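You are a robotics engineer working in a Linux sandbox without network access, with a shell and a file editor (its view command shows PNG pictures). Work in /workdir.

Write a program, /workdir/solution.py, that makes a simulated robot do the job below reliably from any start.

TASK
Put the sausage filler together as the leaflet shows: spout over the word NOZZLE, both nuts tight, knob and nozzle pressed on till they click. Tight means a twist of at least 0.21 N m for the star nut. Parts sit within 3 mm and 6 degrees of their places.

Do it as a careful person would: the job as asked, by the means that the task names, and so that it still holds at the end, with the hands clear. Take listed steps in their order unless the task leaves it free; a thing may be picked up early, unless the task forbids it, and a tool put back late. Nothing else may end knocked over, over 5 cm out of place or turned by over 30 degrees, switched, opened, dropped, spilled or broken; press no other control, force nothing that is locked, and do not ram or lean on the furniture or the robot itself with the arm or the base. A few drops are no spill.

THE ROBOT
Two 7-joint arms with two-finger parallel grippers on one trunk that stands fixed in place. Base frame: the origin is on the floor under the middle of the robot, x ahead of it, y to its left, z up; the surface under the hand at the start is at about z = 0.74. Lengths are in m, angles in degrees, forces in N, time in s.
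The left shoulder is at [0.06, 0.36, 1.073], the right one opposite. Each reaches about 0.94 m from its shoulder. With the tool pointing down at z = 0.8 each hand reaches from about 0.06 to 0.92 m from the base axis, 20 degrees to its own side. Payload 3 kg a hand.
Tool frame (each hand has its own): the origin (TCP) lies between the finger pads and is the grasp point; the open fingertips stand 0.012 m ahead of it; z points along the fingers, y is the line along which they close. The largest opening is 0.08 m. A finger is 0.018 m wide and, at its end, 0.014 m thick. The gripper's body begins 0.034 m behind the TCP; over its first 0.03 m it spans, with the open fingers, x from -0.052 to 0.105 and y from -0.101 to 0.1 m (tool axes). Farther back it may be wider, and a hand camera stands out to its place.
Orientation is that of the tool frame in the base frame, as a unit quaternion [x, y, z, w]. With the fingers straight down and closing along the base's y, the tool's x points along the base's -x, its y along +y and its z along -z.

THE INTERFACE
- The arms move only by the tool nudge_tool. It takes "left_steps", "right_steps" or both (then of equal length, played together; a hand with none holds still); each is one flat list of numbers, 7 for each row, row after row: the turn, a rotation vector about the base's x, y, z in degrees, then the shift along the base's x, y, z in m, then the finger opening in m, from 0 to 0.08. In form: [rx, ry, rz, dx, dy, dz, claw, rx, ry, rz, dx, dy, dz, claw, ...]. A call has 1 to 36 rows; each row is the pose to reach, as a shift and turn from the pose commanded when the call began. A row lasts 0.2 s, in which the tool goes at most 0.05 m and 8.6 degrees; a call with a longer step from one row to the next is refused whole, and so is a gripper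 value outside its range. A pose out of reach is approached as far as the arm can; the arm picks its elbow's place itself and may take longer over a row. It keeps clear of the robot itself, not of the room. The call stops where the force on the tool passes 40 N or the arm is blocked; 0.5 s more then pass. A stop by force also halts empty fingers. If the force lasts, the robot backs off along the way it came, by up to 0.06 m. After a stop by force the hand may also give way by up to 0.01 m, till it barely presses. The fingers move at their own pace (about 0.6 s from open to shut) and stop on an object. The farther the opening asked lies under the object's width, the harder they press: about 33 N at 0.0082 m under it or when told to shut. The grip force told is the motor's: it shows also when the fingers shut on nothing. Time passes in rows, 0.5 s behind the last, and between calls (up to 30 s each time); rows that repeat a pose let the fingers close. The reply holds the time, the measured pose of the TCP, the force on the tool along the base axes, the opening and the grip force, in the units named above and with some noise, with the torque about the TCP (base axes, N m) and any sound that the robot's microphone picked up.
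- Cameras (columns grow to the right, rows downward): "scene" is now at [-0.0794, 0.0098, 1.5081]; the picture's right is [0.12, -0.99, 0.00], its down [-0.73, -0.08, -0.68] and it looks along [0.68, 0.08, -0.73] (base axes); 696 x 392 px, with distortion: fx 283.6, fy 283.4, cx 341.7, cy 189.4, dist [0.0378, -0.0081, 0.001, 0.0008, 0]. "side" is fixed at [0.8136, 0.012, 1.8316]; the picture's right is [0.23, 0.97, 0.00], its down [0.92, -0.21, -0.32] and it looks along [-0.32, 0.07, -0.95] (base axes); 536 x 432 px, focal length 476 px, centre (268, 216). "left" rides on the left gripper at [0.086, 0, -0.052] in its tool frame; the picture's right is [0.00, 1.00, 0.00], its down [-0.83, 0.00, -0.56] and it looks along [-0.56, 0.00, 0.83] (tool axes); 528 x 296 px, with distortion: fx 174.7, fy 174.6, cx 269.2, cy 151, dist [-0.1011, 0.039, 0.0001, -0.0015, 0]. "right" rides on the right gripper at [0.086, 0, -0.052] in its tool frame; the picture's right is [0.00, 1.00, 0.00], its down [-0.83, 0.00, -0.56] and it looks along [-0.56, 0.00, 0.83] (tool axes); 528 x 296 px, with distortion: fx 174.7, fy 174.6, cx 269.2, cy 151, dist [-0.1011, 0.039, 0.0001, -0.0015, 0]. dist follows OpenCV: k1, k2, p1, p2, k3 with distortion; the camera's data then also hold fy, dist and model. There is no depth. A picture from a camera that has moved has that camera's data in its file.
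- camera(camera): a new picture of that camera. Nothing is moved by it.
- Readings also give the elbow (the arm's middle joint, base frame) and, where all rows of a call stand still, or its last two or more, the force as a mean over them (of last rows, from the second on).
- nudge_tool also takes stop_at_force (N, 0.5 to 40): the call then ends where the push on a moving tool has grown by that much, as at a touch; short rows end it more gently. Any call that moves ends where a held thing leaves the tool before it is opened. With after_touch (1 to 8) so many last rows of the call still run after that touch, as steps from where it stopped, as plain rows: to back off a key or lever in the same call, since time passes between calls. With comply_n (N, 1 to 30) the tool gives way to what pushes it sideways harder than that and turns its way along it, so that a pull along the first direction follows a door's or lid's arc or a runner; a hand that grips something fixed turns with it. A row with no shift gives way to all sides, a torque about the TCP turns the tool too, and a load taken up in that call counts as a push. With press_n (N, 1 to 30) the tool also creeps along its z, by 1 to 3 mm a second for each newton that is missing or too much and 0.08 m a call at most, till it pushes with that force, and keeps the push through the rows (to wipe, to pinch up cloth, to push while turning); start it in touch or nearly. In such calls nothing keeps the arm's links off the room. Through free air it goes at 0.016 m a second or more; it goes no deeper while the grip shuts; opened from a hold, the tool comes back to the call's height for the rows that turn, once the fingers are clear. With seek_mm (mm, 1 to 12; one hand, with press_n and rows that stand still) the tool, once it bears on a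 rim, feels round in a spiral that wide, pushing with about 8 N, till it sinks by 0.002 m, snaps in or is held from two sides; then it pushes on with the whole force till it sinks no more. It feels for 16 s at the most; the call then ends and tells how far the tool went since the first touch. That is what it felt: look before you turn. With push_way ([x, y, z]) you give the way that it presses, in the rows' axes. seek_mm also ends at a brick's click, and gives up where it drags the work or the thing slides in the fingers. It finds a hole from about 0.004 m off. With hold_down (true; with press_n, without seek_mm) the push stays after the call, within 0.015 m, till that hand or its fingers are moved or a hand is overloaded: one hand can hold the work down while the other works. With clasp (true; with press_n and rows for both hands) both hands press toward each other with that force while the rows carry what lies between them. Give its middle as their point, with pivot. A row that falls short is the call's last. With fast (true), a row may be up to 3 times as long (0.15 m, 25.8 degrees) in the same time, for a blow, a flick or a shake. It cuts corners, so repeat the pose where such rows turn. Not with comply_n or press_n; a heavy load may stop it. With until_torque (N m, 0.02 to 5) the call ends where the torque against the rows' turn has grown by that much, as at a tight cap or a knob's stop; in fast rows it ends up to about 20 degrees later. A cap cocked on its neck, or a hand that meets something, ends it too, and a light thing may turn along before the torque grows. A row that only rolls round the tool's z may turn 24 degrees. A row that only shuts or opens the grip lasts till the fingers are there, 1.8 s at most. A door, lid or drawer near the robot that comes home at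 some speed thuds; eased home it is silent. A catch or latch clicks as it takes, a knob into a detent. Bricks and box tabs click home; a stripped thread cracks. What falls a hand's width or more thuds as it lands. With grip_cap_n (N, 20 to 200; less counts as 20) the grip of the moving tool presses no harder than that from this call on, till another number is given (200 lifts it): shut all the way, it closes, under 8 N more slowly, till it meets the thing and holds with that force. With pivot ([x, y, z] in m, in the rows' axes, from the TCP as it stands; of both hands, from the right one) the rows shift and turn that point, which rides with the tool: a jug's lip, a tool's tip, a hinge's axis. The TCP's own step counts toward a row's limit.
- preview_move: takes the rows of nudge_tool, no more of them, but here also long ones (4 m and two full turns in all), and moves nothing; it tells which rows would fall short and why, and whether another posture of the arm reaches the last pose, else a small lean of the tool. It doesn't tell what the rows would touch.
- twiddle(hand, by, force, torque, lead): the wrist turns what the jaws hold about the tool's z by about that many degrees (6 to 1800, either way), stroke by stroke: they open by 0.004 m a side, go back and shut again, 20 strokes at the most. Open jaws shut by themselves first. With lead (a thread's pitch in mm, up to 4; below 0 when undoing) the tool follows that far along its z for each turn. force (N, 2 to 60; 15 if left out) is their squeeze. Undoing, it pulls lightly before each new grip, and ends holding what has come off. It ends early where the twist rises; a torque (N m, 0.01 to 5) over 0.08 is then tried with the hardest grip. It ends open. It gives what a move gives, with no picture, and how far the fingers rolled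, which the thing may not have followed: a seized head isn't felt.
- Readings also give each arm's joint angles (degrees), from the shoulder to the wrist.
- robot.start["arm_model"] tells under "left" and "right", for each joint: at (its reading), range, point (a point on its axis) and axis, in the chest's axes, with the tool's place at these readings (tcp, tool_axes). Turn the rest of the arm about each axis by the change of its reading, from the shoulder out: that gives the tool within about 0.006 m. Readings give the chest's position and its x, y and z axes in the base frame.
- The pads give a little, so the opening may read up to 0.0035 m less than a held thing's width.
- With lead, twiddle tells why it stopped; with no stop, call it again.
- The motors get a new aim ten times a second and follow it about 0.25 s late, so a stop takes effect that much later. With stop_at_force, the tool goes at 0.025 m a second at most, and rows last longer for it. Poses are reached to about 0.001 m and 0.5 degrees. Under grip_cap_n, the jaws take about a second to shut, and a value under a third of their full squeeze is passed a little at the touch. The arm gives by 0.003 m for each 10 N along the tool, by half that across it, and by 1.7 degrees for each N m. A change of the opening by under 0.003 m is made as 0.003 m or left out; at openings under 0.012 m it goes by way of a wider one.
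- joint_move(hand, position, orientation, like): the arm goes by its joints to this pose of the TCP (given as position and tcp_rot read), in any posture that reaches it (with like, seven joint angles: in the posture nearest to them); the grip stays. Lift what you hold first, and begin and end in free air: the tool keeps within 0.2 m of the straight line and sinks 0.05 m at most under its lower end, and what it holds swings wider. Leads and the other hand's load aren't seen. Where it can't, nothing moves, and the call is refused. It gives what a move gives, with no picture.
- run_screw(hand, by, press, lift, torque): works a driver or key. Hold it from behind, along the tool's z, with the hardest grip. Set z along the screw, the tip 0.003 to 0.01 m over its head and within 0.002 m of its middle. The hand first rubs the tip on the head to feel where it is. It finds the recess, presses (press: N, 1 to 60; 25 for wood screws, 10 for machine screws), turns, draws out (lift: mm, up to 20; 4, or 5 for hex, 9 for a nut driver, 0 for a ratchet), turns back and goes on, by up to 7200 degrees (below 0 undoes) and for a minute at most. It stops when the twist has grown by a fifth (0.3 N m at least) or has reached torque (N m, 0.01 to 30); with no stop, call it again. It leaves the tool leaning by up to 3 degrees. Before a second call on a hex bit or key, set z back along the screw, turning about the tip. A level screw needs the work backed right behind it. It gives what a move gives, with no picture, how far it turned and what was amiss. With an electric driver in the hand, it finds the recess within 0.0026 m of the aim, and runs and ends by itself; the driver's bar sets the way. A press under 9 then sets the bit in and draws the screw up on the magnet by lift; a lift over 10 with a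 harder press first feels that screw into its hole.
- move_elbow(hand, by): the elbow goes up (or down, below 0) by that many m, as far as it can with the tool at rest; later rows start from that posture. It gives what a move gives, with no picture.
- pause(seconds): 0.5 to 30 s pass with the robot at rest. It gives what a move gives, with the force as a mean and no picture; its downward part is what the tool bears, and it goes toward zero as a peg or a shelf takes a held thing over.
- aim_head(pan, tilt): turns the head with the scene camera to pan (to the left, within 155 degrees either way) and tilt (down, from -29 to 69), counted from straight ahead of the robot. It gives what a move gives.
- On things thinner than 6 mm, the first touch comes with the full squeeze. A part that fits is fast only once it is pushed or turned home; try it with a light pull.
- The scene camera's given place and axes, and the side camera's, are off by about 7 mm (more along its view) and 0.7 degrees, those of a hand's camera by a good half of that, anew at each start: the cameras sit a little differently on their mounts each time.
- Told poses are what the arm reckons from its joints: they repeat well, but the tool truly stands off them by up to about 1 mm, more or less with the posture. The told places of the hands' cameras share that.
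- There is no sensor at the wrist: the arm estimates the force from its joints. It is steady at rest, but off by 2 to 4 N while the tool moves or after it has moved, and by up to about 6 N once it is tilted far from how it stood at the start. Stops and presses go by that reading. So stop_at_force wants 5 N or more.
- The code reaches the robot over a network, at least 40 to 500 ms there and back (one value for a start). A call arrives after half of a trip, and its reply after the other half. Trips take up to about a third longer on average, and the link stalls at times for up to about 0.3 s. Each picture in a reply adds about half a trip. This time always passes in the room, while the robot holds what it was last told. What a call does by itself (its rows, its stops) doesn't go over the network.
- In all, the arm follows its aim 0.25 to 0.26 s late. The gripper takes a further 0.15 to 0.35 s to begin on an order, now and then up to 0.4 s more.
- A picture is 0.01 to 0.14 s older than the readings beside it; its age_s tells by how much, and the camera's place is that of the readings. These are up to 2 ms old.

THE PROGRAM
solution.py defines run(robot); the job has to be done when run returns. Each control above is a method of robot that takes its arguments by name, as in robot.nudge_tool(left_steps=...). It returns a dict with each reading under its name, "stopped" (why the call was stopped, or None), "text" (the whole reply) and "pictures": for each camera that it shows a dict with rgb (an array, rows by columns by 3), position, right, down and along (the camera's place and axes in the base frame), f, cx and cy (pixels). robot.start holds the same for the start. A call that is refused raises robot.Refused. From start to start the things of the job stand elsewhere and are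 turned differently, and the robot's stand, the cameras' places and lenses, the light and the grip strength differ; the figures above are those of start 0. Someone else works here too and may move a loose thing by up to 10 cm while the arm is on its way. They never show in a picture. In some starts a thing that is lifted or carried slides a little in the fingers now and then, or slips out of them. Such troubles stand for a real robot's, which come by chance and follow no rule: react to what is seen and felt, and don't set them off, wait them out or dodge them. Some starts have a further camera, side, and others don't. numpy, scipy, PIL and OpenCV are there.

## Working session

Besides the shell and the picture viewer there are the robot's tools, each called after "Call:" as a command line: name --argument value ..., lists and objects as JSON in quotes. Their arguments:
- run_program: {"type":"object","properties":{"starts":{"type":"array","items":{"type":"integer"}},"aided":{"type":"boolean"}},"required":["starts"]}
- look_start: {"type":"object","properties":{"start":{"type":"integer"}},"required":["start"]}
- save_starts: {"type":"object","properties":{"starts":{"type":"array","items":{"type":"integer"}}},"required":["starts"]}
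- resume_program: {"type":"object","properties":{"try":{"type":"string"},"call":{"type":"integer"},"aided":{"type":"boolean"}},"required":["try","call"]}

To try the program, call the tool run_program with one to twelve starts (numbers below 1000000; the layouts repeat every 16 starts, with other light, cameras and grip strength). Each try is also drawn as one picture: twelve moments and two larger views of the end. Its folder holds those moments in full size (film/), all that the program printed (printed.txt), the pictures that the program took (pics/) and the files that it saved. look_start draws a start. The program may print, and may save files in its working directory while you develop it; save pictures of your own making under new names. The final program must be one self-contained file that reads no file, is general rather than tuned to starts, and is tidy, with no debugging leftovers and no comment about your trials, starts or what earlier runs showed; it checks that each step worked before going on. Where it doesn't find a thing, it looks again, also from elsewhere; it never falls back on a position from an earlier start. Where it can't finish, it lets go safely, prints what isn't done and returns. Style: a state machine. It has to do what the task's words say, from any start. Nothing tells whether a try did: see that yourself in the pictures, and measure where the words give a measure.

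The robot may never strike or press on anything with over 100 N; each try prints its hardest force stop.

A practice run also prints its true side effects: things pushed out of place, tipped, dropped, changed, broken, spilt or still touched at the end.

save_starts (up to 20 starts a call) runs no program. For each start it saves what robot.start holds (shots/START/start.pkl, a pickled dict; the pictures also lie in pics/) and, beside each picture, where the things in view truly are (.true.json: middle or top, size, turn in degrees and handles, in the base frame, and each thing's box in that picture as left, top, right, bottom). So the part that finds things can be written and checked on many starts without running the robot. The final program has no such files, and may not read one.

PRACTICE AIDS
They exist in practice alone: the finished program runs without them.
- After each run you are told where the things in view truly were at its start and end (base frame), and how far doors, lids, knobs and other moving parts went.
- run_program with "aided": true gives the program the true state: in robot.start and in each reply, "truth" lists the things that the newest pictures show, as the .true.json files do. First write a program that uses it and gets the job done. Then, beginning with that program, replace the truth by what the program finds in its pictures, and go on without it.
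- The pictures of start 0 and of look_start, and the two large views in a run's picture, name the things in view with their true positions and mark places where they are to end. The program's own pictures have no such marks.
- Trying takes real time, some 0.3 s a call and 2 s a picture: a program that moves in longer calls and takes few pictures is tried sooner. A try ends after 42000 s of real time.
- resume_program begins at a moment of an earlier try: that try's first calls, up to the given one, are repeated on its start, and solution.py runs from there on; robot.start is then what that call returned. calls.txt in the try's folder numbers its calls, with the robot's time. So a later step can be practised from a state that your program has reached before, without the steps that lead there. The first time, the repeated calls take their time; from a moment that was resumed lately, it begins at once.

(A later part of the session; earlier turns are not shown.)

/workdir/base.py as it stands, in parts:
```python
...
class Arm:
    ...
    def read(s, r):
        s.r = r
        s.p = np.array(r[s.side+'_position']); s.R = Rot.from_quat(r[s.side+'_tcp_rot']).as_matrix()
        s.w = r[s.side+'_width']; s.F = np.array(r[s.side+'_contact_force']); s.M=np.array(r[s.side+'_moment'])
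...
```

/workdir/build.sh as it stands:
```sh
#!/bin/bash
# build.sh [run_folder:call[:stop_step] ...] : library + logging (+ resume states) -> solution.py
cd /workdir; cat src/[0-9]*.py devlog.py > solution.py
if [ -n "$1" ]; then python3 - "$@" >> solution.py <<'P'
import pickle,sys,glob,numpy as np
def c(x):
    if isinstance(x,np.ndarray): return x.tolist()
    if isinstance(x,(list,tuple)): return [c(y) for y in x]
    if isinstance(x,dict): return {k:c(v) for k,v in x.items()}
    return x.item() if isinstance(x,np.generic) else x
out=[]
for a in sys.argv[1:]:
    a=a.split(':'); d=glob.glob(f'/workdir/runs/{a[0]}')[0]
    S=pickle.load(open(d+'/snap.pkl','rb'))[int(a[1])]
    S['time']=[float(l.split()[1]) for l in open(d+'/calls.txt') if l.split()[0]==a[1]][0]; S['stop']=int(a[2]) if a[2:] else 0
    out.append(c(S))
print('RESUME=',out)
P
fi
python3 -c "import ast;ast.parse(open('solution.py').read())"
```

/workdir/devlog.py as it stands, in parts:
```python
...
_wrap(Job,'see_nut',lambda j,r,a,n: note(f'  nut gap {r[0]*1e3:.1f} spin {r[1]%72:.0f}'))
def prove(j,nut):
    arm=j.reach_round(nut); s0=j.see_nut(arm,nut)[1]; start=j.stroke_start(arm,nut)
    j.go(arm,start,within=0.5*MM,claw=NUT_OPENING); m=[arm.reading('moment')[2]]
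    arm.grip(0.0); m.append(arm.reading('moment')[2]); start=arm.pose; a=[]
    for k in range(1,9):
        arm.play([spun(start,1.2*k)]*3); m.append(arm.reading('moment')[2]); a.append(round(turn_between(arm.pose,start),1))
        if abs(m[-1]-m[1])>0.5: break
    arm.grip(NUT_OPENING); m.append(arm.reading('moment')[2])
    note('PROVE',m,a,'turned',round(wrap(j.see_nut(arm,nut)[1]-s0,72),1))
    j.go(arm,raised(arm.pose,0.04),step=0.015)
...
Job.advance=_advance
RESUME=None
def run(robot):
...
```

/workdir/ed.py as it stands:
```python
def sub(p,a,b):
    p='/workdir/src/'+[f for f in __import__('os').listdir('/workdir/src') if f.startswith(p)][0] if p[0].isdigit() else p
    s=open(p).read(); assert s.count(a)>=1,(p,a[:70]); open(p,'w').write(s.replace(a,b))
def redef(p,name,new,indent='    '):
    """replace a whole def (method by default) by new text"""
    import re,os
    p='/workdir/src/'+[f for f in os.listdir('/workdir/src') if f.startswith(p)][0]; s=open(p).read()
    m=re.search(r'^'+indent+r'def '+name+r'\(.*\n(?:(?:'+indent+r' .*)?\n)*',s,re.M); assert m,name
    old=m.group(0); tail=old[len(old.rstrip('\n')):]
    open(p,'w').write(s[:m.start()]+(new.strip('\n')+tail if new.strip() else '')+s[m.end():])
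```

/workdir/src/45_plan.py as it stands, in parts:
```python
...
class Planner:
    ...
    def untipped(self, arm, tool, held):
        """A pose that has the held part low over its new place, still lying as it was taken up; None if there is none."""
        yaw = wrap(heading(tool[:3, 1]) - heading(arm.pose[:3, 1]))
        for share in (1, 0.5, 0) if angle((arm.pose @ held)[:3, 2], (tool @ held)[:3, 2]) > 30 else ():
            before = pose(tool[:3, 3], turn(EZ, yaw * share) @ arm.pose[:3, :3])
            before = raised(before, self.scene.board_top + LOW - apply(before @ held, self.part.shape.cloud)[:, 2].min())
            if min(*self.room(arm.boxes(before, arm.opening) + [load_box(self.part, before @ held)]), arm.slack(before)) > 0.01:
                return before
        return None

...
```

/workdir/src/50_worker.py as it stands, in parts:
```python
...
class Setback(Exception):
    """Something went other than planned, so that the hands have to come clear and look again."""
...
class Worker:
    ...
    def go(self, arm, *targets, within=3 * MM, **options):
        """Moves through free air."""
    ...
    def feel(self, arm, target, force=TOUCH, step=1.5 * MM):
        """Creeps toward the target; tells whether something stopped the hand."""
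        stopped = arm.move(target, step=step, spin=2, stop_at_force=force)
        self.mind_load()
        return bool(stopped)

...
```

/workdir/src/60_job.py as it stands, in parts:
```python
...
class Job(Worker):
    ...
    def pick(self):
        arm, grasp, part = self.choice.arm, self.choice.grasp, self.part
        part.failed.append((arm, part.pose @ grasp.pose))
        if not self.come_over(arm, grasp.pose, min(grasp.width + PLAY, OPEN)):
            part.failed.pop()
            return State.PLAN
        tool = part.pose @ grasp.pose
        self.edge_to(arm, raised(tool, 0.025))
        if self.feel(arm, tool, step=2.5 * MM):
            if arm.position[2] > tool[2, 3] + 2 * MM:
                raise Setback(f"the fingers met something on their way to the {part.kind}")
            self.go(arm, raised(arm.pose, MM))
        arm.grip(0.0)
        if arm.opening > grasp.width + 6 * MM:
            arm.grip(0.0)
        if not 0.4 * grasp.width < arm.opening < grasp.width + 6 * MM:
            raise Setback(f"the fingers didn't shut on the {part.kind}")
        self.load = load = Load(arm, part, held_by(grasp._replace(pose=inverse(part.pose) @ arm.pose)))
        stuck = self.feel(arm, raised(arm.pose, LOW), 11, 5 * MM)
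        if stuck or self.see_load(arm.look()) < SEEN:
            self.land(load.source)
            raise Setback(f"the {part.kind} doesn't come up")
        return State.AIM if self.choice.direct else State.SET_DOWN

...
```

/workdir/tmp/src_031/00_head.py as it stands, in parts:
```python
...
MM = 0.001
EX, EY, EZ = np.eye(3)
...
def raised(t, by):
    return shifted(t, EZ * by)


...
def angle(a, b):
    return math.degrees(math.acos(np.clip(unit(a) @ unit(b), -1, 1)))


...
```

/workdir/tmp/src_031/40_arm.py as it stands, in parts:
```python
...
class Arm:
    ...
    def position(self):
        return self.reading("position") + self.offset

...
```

```bash
cd /workdir; export OMP_NUM_THREADS=1; python3 - <<'E'
from ed import *
sub('45','''        for share in (1, 0.5, 0) if angle((arm.pose @ held)[:3, 2], (tool @ held)[:3, 2]) > 30 else ():
''','''        for share in (1, 0.5, 0) if self.part.tilt - angle((tool @ held)[:3, 2], EZ) > 30 else ():
''')
s=open('devlog.py').read(); a=s.index('def prove('); b=s.index('RESUME=None'); open('devlog.py','w').write(s[:a]+s[b:])
E
for s in 37 38; do echo == $s; awk '/== PLAN step6/{p=1} /== INSERT step6/{p=0} p' runs/031_start$s/log.txt | grep -E "^(==|!!|  follow|  load|  closely)|TOUCH|thud" | grep -v "PLAN" | cut -c1-170; done; grep -h "stock nut" runs/031_start3[78]/log.txt
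```

```text
== 37
== PICK step6 nozzle right direct=False cost10.2 room8 lean0 w24
  follow nozzle [0.58, 0.58] [ 376.4 -309.6  767.4] ax[ 0.963  0.251 -0.096] yaw14.6 
  follow nozzle [0.54, 0.55] [ 376.4 -309.5  767.4] ax[ 0.963  0.252 -0.096] yaw14.7 
  follow nozzle [0.48, 0.48] [ 376.6 -309.1  767.4] ax[ 0.964  0.249 -0.096] yaw14.5 
  load 0.34 [39.   4.4 40.9] ax[-0.891 -0.043 -0.452] yaw7.6 
== SET_DOWN step6 nozzle
  load 0.31 [39.2  4.4 40.9] ax[-0.891 -0.044 -0.452] yaw7.7 
  load 0.30 [39.2  4.4 41. ] ax[-0.891 -0.046 -0.452] yaw7.8 
== SEARCH step6 nozzle
  closely nozzle True 0.54 [ 453.5 -126.8  767.4] ax[-0.995  0.001 -0.096] yaw179.9 
== PICK step6 nut right direct=False cost4.7 room33 lean0 w31
  follow nut [0.58, 0.58] [ 327.8 -202.   752.5] ax[-0.  0.  1.] yaw6.3 
  follow nut [0.56, 0.55] [ 327.8 -201.9  752.5] ax[0. 0. 1.] yaw6.2 
  follow nut [0.53, 0.53] [ 327.8 -201.9  752.5] ax[0. 0. 1.] yaw6.0 
  load 0.59 [-1.1  0.1 23.8] ax[-0.009 -0.001 -1.   ] yaw-126.0 
== SET_DOWN step6 nut
  load 0.57 [-1.2  0.  23.9] ax[-0.009 -0.002 -1.   ] yaw-126.0 
  load 0.55 [-0.9  0.1 23.7] ax[-0.008 -0.002 -1.   ] yaw-126.1 
#394 t654 nud r stop_at_force=6 p[404.6 -29.5 775.7] F[0.8, -0.8, 2.8] w0.0299 Mz0.05 G30.3 stopped in row 14 (right hand): TOUCH
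== SEARCH step6 nut
  closely nut True 0.44 [406.3 -28.5 752.5] ax[0. 0. 1.] yaw-24.4 
== SEARCH step6 nut
  closely nut True 0.32 [ 324.4 -305.5  746.3] ax[-0.901 -0.037  0.432] yaw-26.3 
== PICK step6 nut left direct=False cost16.1 room40 lean0 w31
  follow nut [0.38, 0.38] [ 324.6 -306.2  746.4] ax[-0.896  0.027  0.443] yaw-39.3 
  follow nut [0.42, 0.4] [ 324.  -307.1  746.8] ax[-0.875  0.053  0.482] yaw-48.9 
  follow nut [0.36, 0.36] [ 323.9 -307.2  747.4] ax[-0.859  0.022  0.512] yaw-50.4 
#429 t714 nud l stop_at_force=7.0 p[ 311.4 -308.5  762.3] F[-0.5, 1.9, 3.1] w0.0496 Mz0.13 G0.1 stopped in row 10 (left hand): TOUCH
!! SETBACK the fingers met something on their way to the nut
== RECOVER step6 nut
== SEARCH step6 nut
  closely nut True 0.32 [ 324.7 -305.7  747.6] ax[-0.892 -0.018  0.451] yaw-47.2 
== PICK step6 nut left direct=False cost18.6 room41 lean0 w31
  follow nut [0.46, 0.46] [ 323.7 -306.4  747.5] ax[-0.876  0.002  0.483] yaw-48.8 
  follow nut [0.39, 0.4] [ 323.5 -306.5  747.6] ax[-0.863  0.012  0.505] yaw-49.3 
  follow nut [0.43, 0.43] [ 323.4 -306.3  748. ] ax[-0.858 -0.022  0.514] yaw-50.9 
  load 0.50 [-13.1  -0.2   8.2] ax[ 0.892  0.005 -0.451] yaw-131.0 
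== SET_DOWN step6 nut
  load 0.55 [-11.9  -0.3   7.4] ax[ 0.89   0.007 -0.456] yaw-131.3 
  load 0.50 [-11.3  -0.2   7. ] ax[ 0.888  0.008 -0.459] yaw-131.3 
#465 t785 nud l stop_at_force=6 p[506.4 111.  767.6] F[-0.4, 3.5, -0.1] w0.031 Mz0.4 G29.3 stopped in row 13 (left hand): TOUCH
== SEARCH step6 nut
  closely nut True 0.39 [506.8 113.2 752.5] ax[ 0. -0.  1.] yaw3.0 
== PICK step6 nut right direct=True cost3.8 room29 lean0 w31
  follow nut [0.6, 0.6] [405.7 -29.  752.5] ax[0. 0. 1.] yaw-24.2 
  follow nut [0.56, 0.58] [405.9 -28.7 752.5] ax[0. 0. 1.] yaw-23.9 
  follow nut [0.55, 0.56] [405.8 -28.4 752.5] ax[0. 0. 1.] yaw-24.5 
  load 0.57 [-0.5  0.  23.2] ax[-0.003  0.001 -1.   ] yaw-126.5 
== AIM step6 nut
  load 0.52 [ 0.3 -0.2 22.9] ax[-0.012 -0.001 -1.   ] yaw-125.9 
  load 0.57 [ 0.3 -0.1 22.9] ax[-0.017  0.    -1.   ] yaw-127.0 
  load 0.56 [ 0.1 -0.1 23. ] ax[-0.017 -0.001 -1.   ] yaw-126.7 
== 38
== PICK step6 nut right direct=False cost12.5 room50 lean31 w31
  follow nut [0.45, 0.41] [ 591.3 -306.8  754.3] ax[ 0.136 -0.991  0.019] yaw-174.2 
  follow nut [0.58, 0.56] [ 591.5 -307.2  754.2] ax[ 0.09  -0.994  0.057] yaw-179.6 
  follow nut [0.55, 0.56] [ 591.8 -307.6  754.6] ax[ 0.076 -0.996  0.056] yaw179.8 
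#564 t901 nud r stop_at_force=7.0 p[ 591.2 -324.6  764.1] F[-0.8, 0.9, 0.9] w0.0497 Mz0.0 G0.0 stopped in row 11 (right hand): TOUCH
!! SETBACK the fingers met something on their way to the nut
== RECOVER step6 nut
== SEARCH step6 nut
  closely nut True 0.34 [ 592.1 -306.8  755.8] ax[ 0.086 -0.996 -0.033] yaw-172.2 
== PICK step6 nut right direct=False cost14.4 room50 lean52 w31
  follow nut [0.52, 0.51] [ 592.9 -307.7  755.3] ax[ 0.082 -0.997  0.007] yaw-176.0 
  follow nut [0.55, 0.52] [ 593.  -307.9  754.9] ax[ 0.072 -0.997  0.04 ] yaw179.0 
  follow nut [0.48, 0.52] [ 592.8 -308.1  754.4] ax[ 0.071 -0.995  0.076] yaw175.3 
  load 0.42 [ 9.8 -1.  16.6] ax[-0.637  0.007 -0.771] yaw-41.0 
== SET_DOWN step6 nut
  load 0.40 [10.  -0.5 16.6] ax[-0.632  0.015 -0.775] yaw-41.5 
  load 0.40 [ 9.9 -0.6 16.6] ax[-0.627  0.034 -0.779] yaw-42.9 
#594 t952 nud r stop_at_force=6 p[ 525.8 -233.6  772.7] F[-2.2, 0.0, 2.1] w0.031 Mz-0.16 G24.9 stopped in row 13 (right hand): TOUCH
== SEARCH step6 nut
  closely nut True 0.52 [ 525.7 -233.7  752.5] ax[0. 0. 1.] yaw-46.7 
== PICK step6 nut right direct=True cost5.1 room50 lean0 w31
  follow nut [0.66, 0.66] [ 525.2 -234.   752.5] ax[-0. -0.  1.] yaw-46.4 
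  follow nut [0.65, 0.65] [ 525.1 -234.   752.5] ax[-0.  0.  1.] yaw-46.6 
  follow nut [0.59, 0.6] [ 525.  -234.2  752.5] ax[0. 0. 1.] yaw-46.5 
  load 0.58 [-1.  -0.  23.8] ax[ 0.003 -0.    -1.   ] yaw-89.6 
== AIM step6 nut
  load 0.57 [-1.  -0.1 23.9] ax[-0.001 -0.    -1.   ] yaw-89.9 
  load 0.55 [-0.8 -0.1 23.7] ax[ 0.002 -0.    -1.   ] yaw-89.3 
  load 0.55 [-1.   0.  23.8] ax[ 0.004  0.    -1.   ] yaw-89.4 
  stock nut True [ 327.7 -201.   752.5] ax[-0.  0.  1.] yaw6.6
  stock nut False [ 323.3 -305.8  747.2] ax[-0.907 -0.11   0.406] yaw16.1
  stock nut True [ 728.7 -136.7  752.5] ax[ 0. -0.  1.] yaw7.8
  stock nut False [ 591.9 -308.8  751.6] ax[ 0.051 -0.999  0.009] yaw13.4
```

```bash
cd /workdir; export OMP_NUM_THREADS=1; python3 - <<'E'
from ed import *
sub('60','''        if self.feel(arm, tool, step=2.5 * MM):
            if arm.position[2] > tool[2, 3] + 2 * MM:
                raise Setback(f"the fingers met something on their way to the {part.kind}")
            self.go(arm, raised(arm.pose, MM))
''','''        touched = self.feel(arm, tool, step=2.5 * MM)
        if touched and arm.position[2] > tool[2, 3] + 2 * MM:
            touched = self.feel(arm, tool)
        if touched:
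            if arm.position[2] > tool[2, 3] + 2 * MM:
                raise Setback(f"the fingers met something on their way to the {part.kind}")
            self.go(arm, raised(arm.pose, MM))
''')
E
./build.sh; rm -rf tmp/src_032; cp -r src tmp/src_032; python3 t44.py 0 | head -4
```

```text
0 head/l y0 [-120    0   15] [40, 39, 60, 120, 135, 135, 120, 59, 59] 0.2s
   ring/l y0 [-120    0   60] [48, 47, 105, 165, 165, 139] 0.5s
   barrel/l y30 [104  60   0] [40, 40, 45, 60, 60, 90, 90, 79] 0.3s
   plunger/l y30 [104  60   0] [40, 40, 44, 44, 175, 175] 0.2s
```

Call:
run_program --starts '[40,41,42,43,44,45,46,47,48,49,50,51]'

```text
start 40: the program ran to its end; ended at 1336 s after 655 calls; force stops 0; side effects: none; picture: runs/032_start40/film.png
truly, at the start (base frame, m): outlet head middle [0.549, 0.25, 0.775], turned -90.0 degrees; sealing ring middle [0.395, 0.25, 0.762], turned -90.0 degrees; filler barrel middle [0.441, 0.136, 0.804], turned 12.0 degrees; plunger middle [0.33, 0.351, 0.835], turned 136.0 degrees; cross bar middle [0.57, -0.25, 0.772], turned -90.0 degrees; guide bush middle [0.314, 0.121, 0.751], turned -18.0 degrees; star nut middle [0.36, -0.275, 0.763], turned -35.0 degrees; star nut middle [0.502, -0.359, 0.763], turned -46.0 degrees; plunger knob middle [0.627, -0.14, 0.767], turned 164.0 degrees; filling nozzle middle [0.387, 0.03, 0.763], turned -26.0 degrees; filler stand middle [0.545, 0.03, 0.846], turned -90.0 degrees; grey chopping board middle [0.485, 0.03, 0.753], turned -90.0 degrees; leaflet middle [0.824, 0.043, 0.873], turned -80.0 degrees
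truly, at the end (base frame, m): outlet head middle [0.534, 0.03, 0.791], turned -88.0 degrees; sealing ring middle [0.545, 0.03, 0.804], turned -135.0 degrees; filler barrel middle [0.544, 0.031, 0.859], turned 11.0 degrees; cross bar middle [0.545, 0.03, 0.918], turned -90.0 degrees; guide bush middle [0.545, 0.03, 0.924], turned -2.0 degrees; star nut middle [0.545, 0.086, 0.935], turned -23.0 degrees; star nut middle [0.545, -0.026, 0.935], turned -59.0 degrees; plunger knob middle [0.545, 0.03, 0.975], turned -179.0 degrees; filling nozzle middle [0.462, 0.028, 0.785], turned -90.0 degrees; pepper pot middle [0.455, -0.655, 0.773], turned -90.0 degrees; red checked napkin middle [0.647, -0.774, 0.76], its own corners [[0.701, -0.705, 0.741], [0.749, -0.79, 0.741], [0.529, -0.865, 0.746], [0.511, -0.789, 0.741]], 27% lying open; salt pot middle [0.455, -0.735, 0.773], turned -90.0 degrees
The sausage filler is put together.

start 41: the program ran to its end; ended at 1638 s after 713 calls; force stops 1, the hardest at 68 N; side effects: none; picture: runs/032_start41/film.png
truly, at the start (base frame, m): outlet head middle [0.549, 0.2, 0.775], turned -90.0 degrees; sealing ring middle [0.395, 0.2, 0.762], turned -90.0 degrees; filler barrel middle [0.58, 0.4, 0.804], turned -52.0 degrees; plunger middle [0.546, 0.301, 0.835], turned -127.0 degrees; cross bar middle [0.57, -0.3, 0.772], turned -90.0 degrees; guide bush middle [0.382, 0.105, 0.762], turned -173.0 degrees; star nut middle [0.441, -0.3, 0.763], turned -56.0 degrees; star nut middle [0.522, -0.427, 0.763], turned -158.0 degrees; plunger knob middle [0.352, -0.165, 0.767], turned 3.0 degrees; filling nozzle middle [0.487, -0.158, 0.763], turned -106.0 degrees; leaflet middle [0.799, -0.012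, 0.873], turned -100.0 degrees; filler stand middle [0.545, -0.02, 0.846], turned -90.0 degrees; grey chopping board middle [0.485, -0.02, 0.753], turned -90.0 degrees
truly, at the end (base frame, m): outlet head middle [0.506, 0.097, 0.791], turned -156.0 degrees; sealing ring middle [0.511, 0.086, 0.804], turned 159.0 degrees; filler barrel middle [0.511, 0.087, 0.859], turned 165.0 degrees; plunger middle [0.51, 0.087, 0.891], turned 112.0 degrees; cross bar middle [0.511, 0.088, 0.918], turned -155.0 degrees; guide bush middle [0.511, 0.088, 0.924], turned 149.0 degrees; star nut middle [0.561, 0.111, 0.935], turned -87.0 degrees; star nut middle [0.46, 0.064, 0.935], turned 132.0 degrees; plunger knob middle [0.511, 0.087, 0.976], turned -112.0 degrees; filling nozzle middle [0.477, 0.162, 0.785], turned 25.0 degrees; pepper pot middle [0.455, -0.705, 0.773], turned -90.0 degrees; red checked napkin middle [0.647, -0.824, 0.76], its own corners [[0.701, -0.755, 0.741], [0.749, -0.84, 0.741], [0.529, -0.915, 0.746], [0.511, -0.839, 0.741]], 27% lying open; salt pot middle [0.455, -0.785, 0.773], turned -90.0 degrees
Not seen in place: right star nut, left star nut, knob, nozzle.

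start 42: the program ran to its end; ended at 1347 s after 668 calls; force stops 0; side effects: none; picture: runs/032_start42/film.png
truly, at the start (base frame, m): outlet head middle [0.499, 0.35, 0.775], turned -90.0 degrees; sealing ring middle [0.345, 0.35, 0.762], turned -90.0 degrees; filler barrel middle [0.484, 0.54, 0.804], turned -126.0 degrees; plunger middle [0.36, 0.252, 0.835], turned -35.0 degrees; cross bar middle [0.52, -0.15, 0.772], turned -90.0 degrees; guide bush middle [0.468, -0.015, 0.762], turned 122.0 degrees; star nut middle [0.358, -0.299, 0.763], turned 144.0 degrees; star nut middle [0.606, -0.21, 0.754], turned -36.0 degrees; plunger knob middle [0.367, -0.222, 0.767], turned -132.0 degrees; filling nozzle middle [0.439, -0.091, 0.762], turned -64.0 degrees; leaflet middle [0.764, 0.12, 0.873], turned -88.0 degrees; filler stand middle [0.495, 0.13, 0.846], turned -90.0 degrees; grey chopping board middle [0.435, 0.13, 0.753], turned -90.0 degrees
truly, at the end (base frame, m): outlet head middle [0.485, 0.13, 0.791], turned -89.0 degrees; sealing ring middle [0.496, 0.131, 0.804], turned -101.0 degrees; filler barrel middle [0.496, 0.131, 0.859], turned 175.0 degrees; plunger middle [0.496, 0.131, 0.89], turned -35.0 degrees; cross bar middle [0.495, 0.131, 0.918], turned -91.0 degrees; guide bush middle [0.496, 0.131, 0.924], turned 149.0 degrees; star nut middle [0.495, 0.074, 0.935], turned 126.0 degrees; star nut middle [0.496, 0.186, 0.935], turned 15.0 degrees; plunger knob middle [0.496, 0.131, 0.975], turned -102.0 degrees; filling nozzle middle [0.413, 0.13, 0.785], turned -91.0 degrees; red checked napkin middle [0.597, -0.674, 0.76], its own corners [[0.651, -0.605, 0.741], [0.699, -0.69, 0.741], [0.479, -0.765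, 0.746], [0.461, -0.689, 0.741]], 27% lying open; pepper pot middle [0.405, -0.555, 0.773], turned -90.0 degrees; salt pot middle [0.405, -0.635, 0.773], turned -90.0 degrees
The sausage filler is put together.

start 43: the program ran to its end; ended at 1704 s after 788 calls; force stops 0; side effects: none; picture: runs/032_start43/film.png
truly, at the start (base frame, m): outlet head middle [0.499, 0.25, 0.775], turned -90.0 degrees; sealing ring middle [0.345, 0.25, 0.762], turned -90.0 degrees; filler barrel middle [0.422, 0.386, 0.804], turned 117.0 degrees; plunger middle [0.317, 0.419, 0.835], turned -132.0 degrees; cross bar middle [0.52, -0.25, 0.772], turned -90.0 degrees; guide bush middle [0.262, -0.273, 0.751], turned 105.0 degrees; star nut middle [0.403, -0.314, 0.763], turned 167.0 degrees; star nut middle [0.321, -0.079, 0.763], turned -140.0 degrees; plunger knob middle [0.476, -0.373, 0.767], turned -55.0 degrees; filling nozzle middle [0.653, -0.057, 0.751], turned 176.0 degrees; leaflet middle [0.761, 0.076, 0.873], turned -87.0 degrees; filler stand middle [0.495, 0.03, 0.846], turned -90.0 degrees; grey chopping board middle [0.435, 0.03, 0.753], turned -90.0 degrees; pepper pot middle [0.405, -0.655, 0.773], turned -90.0 degrees
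truly, at the end (base frame, m): outlet head middle [0.485, 0.03, 0.791], turned -90.0 degrees; sealing ring middle [0.497, 0.03, 0.804], turned -104.0 degrees; filler barrel middle [0.496, 0.029, 0.859], turned 83.0 degrees; plunger middle [0.495, 0.029, 0.89], turned 167.0 degrees; cross bar middle [0.496, 0.029, 0.918], turned -90.0 degrees; guide bush middle [0.496, 0.03, 0.924], turned 150.0 degrees; star nut middle [0.495, -0.026, 0.935], turned 133.0 degrees; star nut middle [0.496, 0.086, 0.935], turned -176.0 degrees; plunger knob middle [0.496, 0.03, 0.975], turned -25.0 degrees; filling nozzle middle [0.413, 0.03, 0.785], turned -88.0 degrees; red checked napkin middle [0.597, -0.774, 0.76], its own corners [[0.651, -0.705, 0.741], [0.699, -0.79, 0.741], [0.479, -0.865, 0.746], [0.461, -0.789, 0.741]], 27% lying open; pepper pot middle [0.405, -0.655, 0.773], turned -90.0 degrees; salt pot middle [0.405, -0.735, 0.773], turned -90.0 degrees
The sausage filler is put together.

start 44: the program ran to its end; ended at 1445 s after 657 calls; force stops 0; side effects: none; picture: runs/032_start44/film.png
truly, at the start (base frame, m): outlet head middle [0.549, 0.35, 0.775], turned -90.0 degrees; sealing ring middle [0.395, 0.35, 0.762], turned -90.0 degrees; filler barrel middle [0.389, 0.247, 0.804], turned 45.0 degrees; plunger middle [0.608, 0.522, 0.835], turned -66.0 degrees; cross bar middle [0.57, -0.15, 0.772], turned -90.0 degrees; guide bush middle [0.367, 0.002, 0.762], turned -125.0 degrees; star nut middle [0.643, -0.189, 0.763], turned 88.0 degrees; star nut middle [0.463, -0.084, 0.763], turned -81.0 degrees; plunger knob middle [0.499, -0.195, 0.767], turned 25.0 degrees; filling nozzle middle [0.625, -0.134, 0.763], turned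 -127.0 degrees; filler stand middle [0.545, 0.13, 0.846], turned -90.0 degrees; grey chopping board middle [0.485, 0.13, 0.753], turned -90.0 degrees; leaflet middle [0.793, 0.142, 0.873], turned -96.0 degrees
truly, at the end (base frame, m): outlet head middle [0.537, 0.131, 0.791], turned -91.0 degrees; sealing ring middle [0.548, 0.131, 0.804], turned -118.0 degrees; filler barrel middle [0.548, 0.13, 0.859], turned 31.0 degrees; plunger middle [0.548, 0.131, 0.89], turned -111.0 degrees; cross bar middle [0.548, 0.131, 0.918], turned -90.0 degrees; guide bush middle [0.548, 0.131, 0.924], turned -90.0 degrees; star nut middle [0.547, 0.074, 0.935], turned 133.0 degrees; star nut middle [0.547, 0.186, 0.935], turned -98.0 degrees; plunger knob middle [0.548, 0.131, 0.975], turned 65.0 degrees; filling nozzle middle [0.465, 0.132, 0.785], turned -91.0 degrees; red checked napkin middle [0.647, -0.674, 0.76], its own corners [[0.701, -0.605, 0.741], [0.749, -0.69, 0.741], [0.529, -0.765, 0.746], [0.511, -0.689, 0.741]], 27% lying open; pepper pot middle [0.455, -0.555, 0.773], turned -90.0 degrees; salt pot middle [0.455, -0.635, 0.773], turned -90.0 degrees
The sausage filler is put together.

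start 45: the program ran to its end; ended at 1537 s after 701 calls; force stops 0; side effects: none; picture: runs/032_start45/film.png
truly, at the start (base frame, m): outlet head middle [0.649, 0.25, 0.775], turned -90.0 degrees; sealing ring middle [0.495, 0.25, 0.762], turned -90.0 degrees; filler barrel middle [0.511, 0.54, 0.769], turned 2.0 degrees; plunger middle [0.742, 0.323, 0.835], turned -19.0 degrees; cross bar middle [0.67, -0.25, 0.772], turned -90.0 degrees; guide bush middle [0.444, -0.215, 0.762], turned -119.0 degrees; star nut middle [0.526, 0.057, 0.763], turned -26.0 degrees; star nut middle [0.722, -0.144, 0.763], turned -76.0 degrees; plunger knob middle [0.456, -0.105, 0.767], turned -23.0 degrees; filling nozzle middle [0.465, 0.09, 0.763], turned -152.0 degrees; filler stand middle [0.645, 0.03, 0.846], turned -90.0 degrees; grey chopping board middle [0.585, 0.03, 0.753], turned -90.0 degrees; leaflet middle [0.901, -0.03, 0.873], turned -97.0 degrees
truly, at the end (base frame, m): outlet head middle [0.635, 0.031, 0.791], turned -91.0 degrees; sealing ring middle [0.647, 0.03, 0.804], turned -138.0 degrees; filler barrel middle [0.646, 0.03, 0.859], turned -22.0 degrees; plunger middle [0.646, 0.03, 0.89], turned -50.0 degrees; cross bar middle [0.646, 0.03, 0.918], turned -91.0 degrees; guide bush middle [0.646, 0.03, 0.924], turned -105.0 degrees; star nut middle [0.646, 0.086, 0.935], turned -78.0 degrees; star nut middle [0.645, -0.026, 0.935], turned -58.0 degrees; plunger knob middle [0.646, 0.03, 0.975], turned -38.0 degrees; filling nozzle middle [0.563, 0.032, 0.785], turned -90.0 degrees; pepper pot middle [0.555, -0.655, 0.773], turned -90.0 degrees; salt pot middle [0.555, -0.735, 0.773], turned -90.0 degrees; red checked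 napkin middle [0.747, -0.774, 0.76], its own corners [[0.801, -0.705, 0.741], [0.849, -0.79, 0.741], [0.628, -0.865, 0.746], [0.61, -0.789, 0.741]], 27% lying open
The sausage filler is put together.

start 46: the program ran to its end; ended at 1571 s after 724 calls; force stops 0; side effects: none; picture: runs/032_start46/film.png
truly, at the start (base frame, m): outlet head middle [0.599, 0.25, 0.775], turned -90.0 degrees; sealing ring middle [0.445, 0.25, 0.762], turned -90.0 degrees; filler barrel middle [0.762, 0.376, 0.769], turned 87.0 degrees; plunger middle [0.383, 0.383, 0.835], turned 160.0 degrees; cross bar middle [0.62, -0.25, 0.772], turned -90.0 degrees; guide bush middle [0.661, -0.137, 0.762], turned -47.0 degrees; star nut middle [0.379, 0.015, 0.763], turned -139.0 degrees; star nut middle [0.476, -0.047, 0.763], turned 155.0 degrees; plunger knob middle [0.458, 0.019, 0.767], turned 92.0 degrees; filling nozzle middle [0.451, 0.161, 0.762], turned -122.0 degrees; filler stand middle [0.595, 0.03, 0.846], turned -90.0 degrees; grey chopping board middle [0.535, 0.03, 0.753], turned -90.0 degrees; leaflet middle [0.86, 0.092, 0.873], turned -88.0 degrees
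truly, at the end (base frame, m): outlet head middle [0.585, 0.03, 0.791], turned -88.0 degrees; sealing ring middle [0.596, 0.03, 0.804], turned -150.0 degrees; filler barrel middle [0.596, 0.029, 0.859], turned -75.0 degrees; plunger middle [0.597, 0.029, 0.89], turned 129.0 degrees; cross bar middle [0.596, 0.029, 0.918], turned -90.0 degrees; guide bush middle [0.596, 0.029, 0.924], turned 30.0 degrees; star nut middle [0.596, 0.086, 0.935], turned 172.0 degrees; star nut middle [0.596, -0.026, 0.935], turned 119.0 degrees; plunger knob middle [0.597, 0.029, 0.975], turned 75.0 degrees; filling nozzle middle [0.514, 0.028, 0.785], turned 91.0 degrees; pepper pot middle [0.505, -0.655, 0.773], turned -90.0 degrees; salt pot middle [0.505, -0.735, 0.773], turned -90.0 degrees; red checked napkin middle [0.697, -0.774, 0.76], its own corners [[0.751, -0.705, 0.741], [0.799, -0.79, 0.741], [0.579, -0.865, 0.746], [0.561, -0.789, 0.741]], 27% lying open
aim: the bush slipped out of the fingers
The sausage filler is put together.

start 47: the program ran to its end; ended at 1726 s after 771 calls; force stops 0; side effects: none; picture: runs/032_start47/film.png
truly, at the start (base frame, m): outlet head middle [0.549, 0.25, 0.775], turned -90.0 degrees; sealing ring middle [0.395, 0.25, 0.762], turned -90.0 degrees; filler barrel middle [0.327, 0.365, 0.804], turned -162.0 degrees; plunger middle [0.607, 0.4, 0.835], turned -160.0 degrees; cross bar middle [0.57, -0.25, 0.772], turned -90.0 degrees; guide bush middle [0.444, 0.149, 0.762], turned 153.0 degrees; star nut middle [0.417, -0.223, 0.763], turned -29.0 degrees; star nut middle [0.314, -0.22, 0.752], turned 129.0 degrees; plunger knob middle [0.439, 0.014, 0.767], turned 79.0 degrees; filling nozzle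 middle [0.634, 0.056, 0.762], turned 62.0 degrees; leaflet middle [0.798, -0.02, 0.873], turned -86.0 degrees; filler stand middle [0.545, 0.03, 0.846], turned -90.0 degrees; grey chopping board middle [0.485, 0.03, 0.753], turned -90.0 degrees
truly, at the end (base frame, m): outlet head middle [0.534, 0.03, 0.791], turned -89.0 degrees; sealing ring middle [0.546, 0.03, 0.804], turned -164.0 degrees; filler barrel middle [0.545, 0.031, 0.859], turned 157.0 degrees; plunger middle [0.546, 0.031, 0.89], turned 158.0 degrees; cross bar middle [0.545, 0.03, 0.918], turned -89.0 degrees; guide bush middle [0.545, 0.031, 0.924], turned 151.0 degrees; star nut middle [0.545, -0.026, 0.935], turned -102.0 degrees; star nut middle [0.544, 0.086, 0.935], turned 134.0 degrees; plunger knob middle [0.545, 0.031, 0.975], turned 35.0 degrees; filling nozzle middle [0.462, 0.029, 0.785], turned -88.0 degrees; pepper pot middle [0.455, -0.655, 0.773], turned -90.0 degrees; red checked napkin middle [0.647, -0.774, 0.76], its own corners [[0.701, -0.705, 0.741], [0.749, -0.79, 0.741], [0.529, -0.865, 0.746], [0.511, -0.789, 0.741]], 27% lying open; salt pot middle [0.455, -0.735, 0.773], turned -90.0 degrees
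The sausage filler is put together.

start 48: the program ran to its end; ended at 1357 s after 602 calls; force stops 0; side effects: none; picture: runs/032_start48/film.png
truly, at the start (base frame, m): outlet head middle [0.599, 0.25, 0.775], turned -90.0 degrees; sealing ring middle [0.445, 0.25, 0.762], turned -90.0 degrees; filler barrel middle [0.562, 0.452, 0.804], turned 8.0 degrees; plunger middle [0.673, 0.441, 0.835], turned -85.0 degrees; cross bar middle [0.62, -0.25, 0.772], turned -90.0 degrees; guide bush middle [0.455, 0.078, 0.762], turned 57.0 degrees; star nut middle [0.598, -0.121, 0.763], turned -30.0 degrees; star nut middle [0.471, -0.075, 0.763], turned -2.0 degrees; plunger knob middle [0.614, -0.391, 0.767], turned 55.0 degrees; filling nozzle middle [0.445, -0.245, 0.763], turned -27.0 degrees; filler stand middle [0.595, 0.03, 0.846], turned -90.0 degrees; grey chopping board middle [0.535, 0.03, 0.753], turned -90.0 degrees; leaflet middle [0.839, -0.001, 0.873], turned -87.0 degrees
truly, at the end (base frame, m): outlet head middle [0.585, 0.03, 0.791], turned -90.0 degrees; sealing ring middle [0.596, 0.03, 0.804], turned -133.0 degrees; filler barrel middle [0.596, 0.029, 0.859], turned -19.0 degrees; plunger middle [0.596, 0.029, 0.89], turned -133.0 degrees; cross bar middle [0.596, 0.029, 0.918], turned -90.0 degrees; guide bush middle [0.596, 0.029, 0.924], turned 60.0 degrees; star nut middle [0.596, -0.026, 0.935], turned -106.0 degrees; star nut middle [0.595, 0.086, 0.935], turned -17.0 degrees; plunger knob middle [0.596, 0.029, 0.975], turned 101.0 degrees; filling nozzle middle [0.513, 0.03, 0.785], turned -89.0 degrees; pepper pot middle [0.505, -0.655, 0.773], turned -90.0 degrees; salt pot middle [0.505, -0.735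, 0.773], turned -90.0 degrees; red checked napkin middle [0.697, -0.774, 0.76], its own corners [[0.751, -0.705, 0.741], [0.799, -0.79, 0.741], [0.579, -0.865, 0.746], [0.561, -0.789, 0.741]], 27% lying open
The sausage filler is put together.

start 49: the program ran to its end; ended at 1419 s after 637 calls; force stops 0; side effects: none; picture: runs/032_start49/film.png
truly, at the start (base frame, m): outlet head middle [0.649, 0.25, 0.775], turned -90.0 degrees; sealing ring middle [0.495, 0.25, 0.762], turned -90.0 degrees; filler barrel middle [0.463, 0.087, 0.804], turned 97.0 degrees; plunger middle [0.484, 0.322, 0.835], turned -4.0 degrees; cross bar middle [0.67, -0.25, 0.772], turned -90.0 degrees; guide bush middle [0.719, -0.117, 0.762], turned -142.0 degrees; star nut middle [0.736, -0.216, 0.763], turned -168.0 degrees; star nut middle [0.532, -0.02, 0.763], turned -106.0 degrees; plunger knob middle [0.513, -0.377, 0.767], turned 0.0 degrees; filling nozzle middle [0.521, -0.114, 0.763], turned -34.0 degrees; filler stand middle [0.645, 0.03, 0.846], turned -90.0 degrees; grey chopping board middle [0.585, 0.03, 0.753], turned -90.0 degrees; leaflet middle [0.904, 0.034, 0.873], turned -95.0 degrees
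truly, at the end (base frame, m): outlet head middle [0.634, 0.029, 0.791], turned -90.0 degrees; sealing ring middle [0.645, 0.029, 0.804], turned -119.0 degrees; filler barrel middle [0.646, 0.029, 0.859], turned 101.0 degrees; plunger middle [0.646, 0.029, 0.89], turned -35.0 degrees; cross bar middle [0.645, 0.029, 0.918], turned -90.0 degrees; guide bush middle [0.646, 0.029, 0.924], turned -60.0 degrees; star nut middle [0.644, -0.027, 0.935], turned -166.0 degrees; star nut middle [0.645, 0.085, 0.935], turned -113.0 degrees; plunger knob middle [0.646, 0.029, 0.975], turned 33.0 degrees; filling nozzle middle [0.562, 0.03, 0.786], turned -85.0 degrees; pepper pot middle [0.555, -0.655, 0.773], turned -90.0 degrees; salt pot middle [0.555, -0.735, 0.773], turned -90.0 degrees; red checked napkin middle [0.747, -0.774, 0.76], its own corners [[0.801, -0.705, 0.741], [0.849, -0.79, 0.741], [0.628, -0.865, 0.746], [0.61, -0.789, 0.741]], 27% lying open
The sausage filler is put together.

start 50: the program ran to its end; ended at 1034 s after 461 calls; force stops 0; side effects: none; picture: runs/032_start50/film.png
truly, at the start (base frame, m): outlet head middle [0.499, 0.15, 0.775], turned -90.0 degrees; sealing ring middle [0.345, 0.15, 0.762], turned -90.0 degrees; filler barrel middle [0.438, 0.346, 0.804], turned 50.0 degrees; plunger middle [0.349, 0.297, 0.835], turned -80.0 degrees; cross bar middle [0.52, -0.35, 0.772], turned -90.0 degrees; guide bush middle [0.611, -0.383, 0.754], turned -89.0 degrees; star nut middle [0.349, -0.212, 0.763], turned 14.0 degrees; star nut middle [0.412, -0.386, 0.763], turned -6.0 degrees; plunger knob middle [0.533, -0.235, 0.767], turned 145.0 degrees; filling nozzle middle [0.438, -0.251, 0.763], turned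 -70.0 degrees; leaflet middle [0.737, -0.108, 0.873], turned -95.0 degrees; filler stand middle [0.495, -0.07, 0.846], turned -90.0 degrees; grey chopping board middle [0.435, -0.07, 0.753], turned -90.0 degrees
truly, at the end (base frame, m): outlet head middle [0.485, -0.07, 0.791], turned -90.0 degrees; sealing ring middle [0.496, -0.07, 0.804], turned -120.0 degrees; filler barrel middle [0.496, -0.071, 0.859], turned 23.0 degrees; plunger middle [0.496, -0.07, 0.89], turned -108.0 degrees; cross bar middle [0.495, -0.07, 0.918], turned -90.0 degrees; guide bush middle [0.496, 0.108, 0.762], turned 44.0 degrees; star nut middle [0.349, -0.212, 0.763], turned 14.0 degrees; star nut middle [0.412, -0.386, 0.763], turned -6.0 degrees; plunger knob middle [0.533, -0.235, 0.767], turned 145.0 degrees; filling nozzle middle [0.436, -0.252, 0.762], turned -140.0 degrees; pepper pot middle [0.405, -0.755, 0.773], turned -90.0 degrees; red checked napkin middle [0.597, -0.874, 0.76], its own corners [[0.651, -0.805, 0.741], [0.699, -0.89, 0.741], [0.478, -0.965, 0.746], [0.46, -0.889, 0.741]], 27% lying open
set_down: the bush slipped out of the fingers
Not done: guide bush, right star nut, left star nut, knob, nozzle.

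start 51: the program ran to its end; ended at 1113 s after 656 calls; force stops 0; side effects: none; picture: runs/032_start51/film.png
truly, at the start (base frame, m): outlet head middle [0.699, 0.2, 0.775], turned -90.0 degrees; sealing ring middle [0.545, 0.2, 0.762], turned -90.0 degrees; filler barrel middle [0.766, 0.36, 0.804], turned 166.0 degrees; plunger middle [0.589, 0.372, 0.835], turned 59.0 degrees; cross bar middle [0.72, -0.3, 0.772], turned -90.0 degrees; guide bush middle [0.477, -0.214, 0.762], turned 148.0 degrees; star nut middle [0.514, -0.093, 0.763], turned -75.0 degrees; star nut middle [0.516, -0.424, 0.763], turned -61.0 degrees; plunger knob middle [0.58, -0.344, 0.767], turned 126.0 degrees; filling nozzle middle [0.56, -0.033, 0.763], turned 15.0 degrees; grey chopping board middle [0.635, -0.02, 0.753], turned -90.0 degrees; filler stand middle [0.695, -0.02, 0.846], turned -90.0 degrees; pepper pot middle [0.605, -0.705, 0.773], turned -90.0 degrees
truly, at the end (base frame, m): outlet head middle [0.685, -0.02, 0.791], turned -85.0 degrees; sealing ring middle [0.696, -0.019, 0.804], turned -126.0 degrees; filler barrel middle [0.695, -0.019, 0.859], turned 142.0 degrees; plunger middle [0.698, -0.019, 0.891], turned 38.0 degrees; cross bar middle [0.696, -0.019, 0.918], turned -90.0 degrees; guide bush middle [0.7, -0.019, 0.934], turned 35.0 degrees; star nut middle [0.514, -0.093, 0.763], turned -75.0 degrees; star nut middle [0.516, -0.424, 0.763], turned -61.0 degrees; plunger knob middle [0.58, -0.344, 0.767], turned 126.0 degrees; filling nozzle middle [0.561, -0.035, 0.763], turned -55.0 degrees; pepper pot middle [0.605, -0.705, 0.773], turned -90.0 degrees; salt pot middle [0.605, -0.785, 0.773], turned -90.0 degrees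; red checked napkin middle [0.797, -0.824, 0.76], its own corners [[0.851, -0.755, 0.741], [0.899, -0.84, 0.741], [0.679, -0.915, 0.746], [0.661, -0.839, 0.741]], 27% lying open
Not done: guide bush, right star nut, left star nut, knob, nozzle.
```

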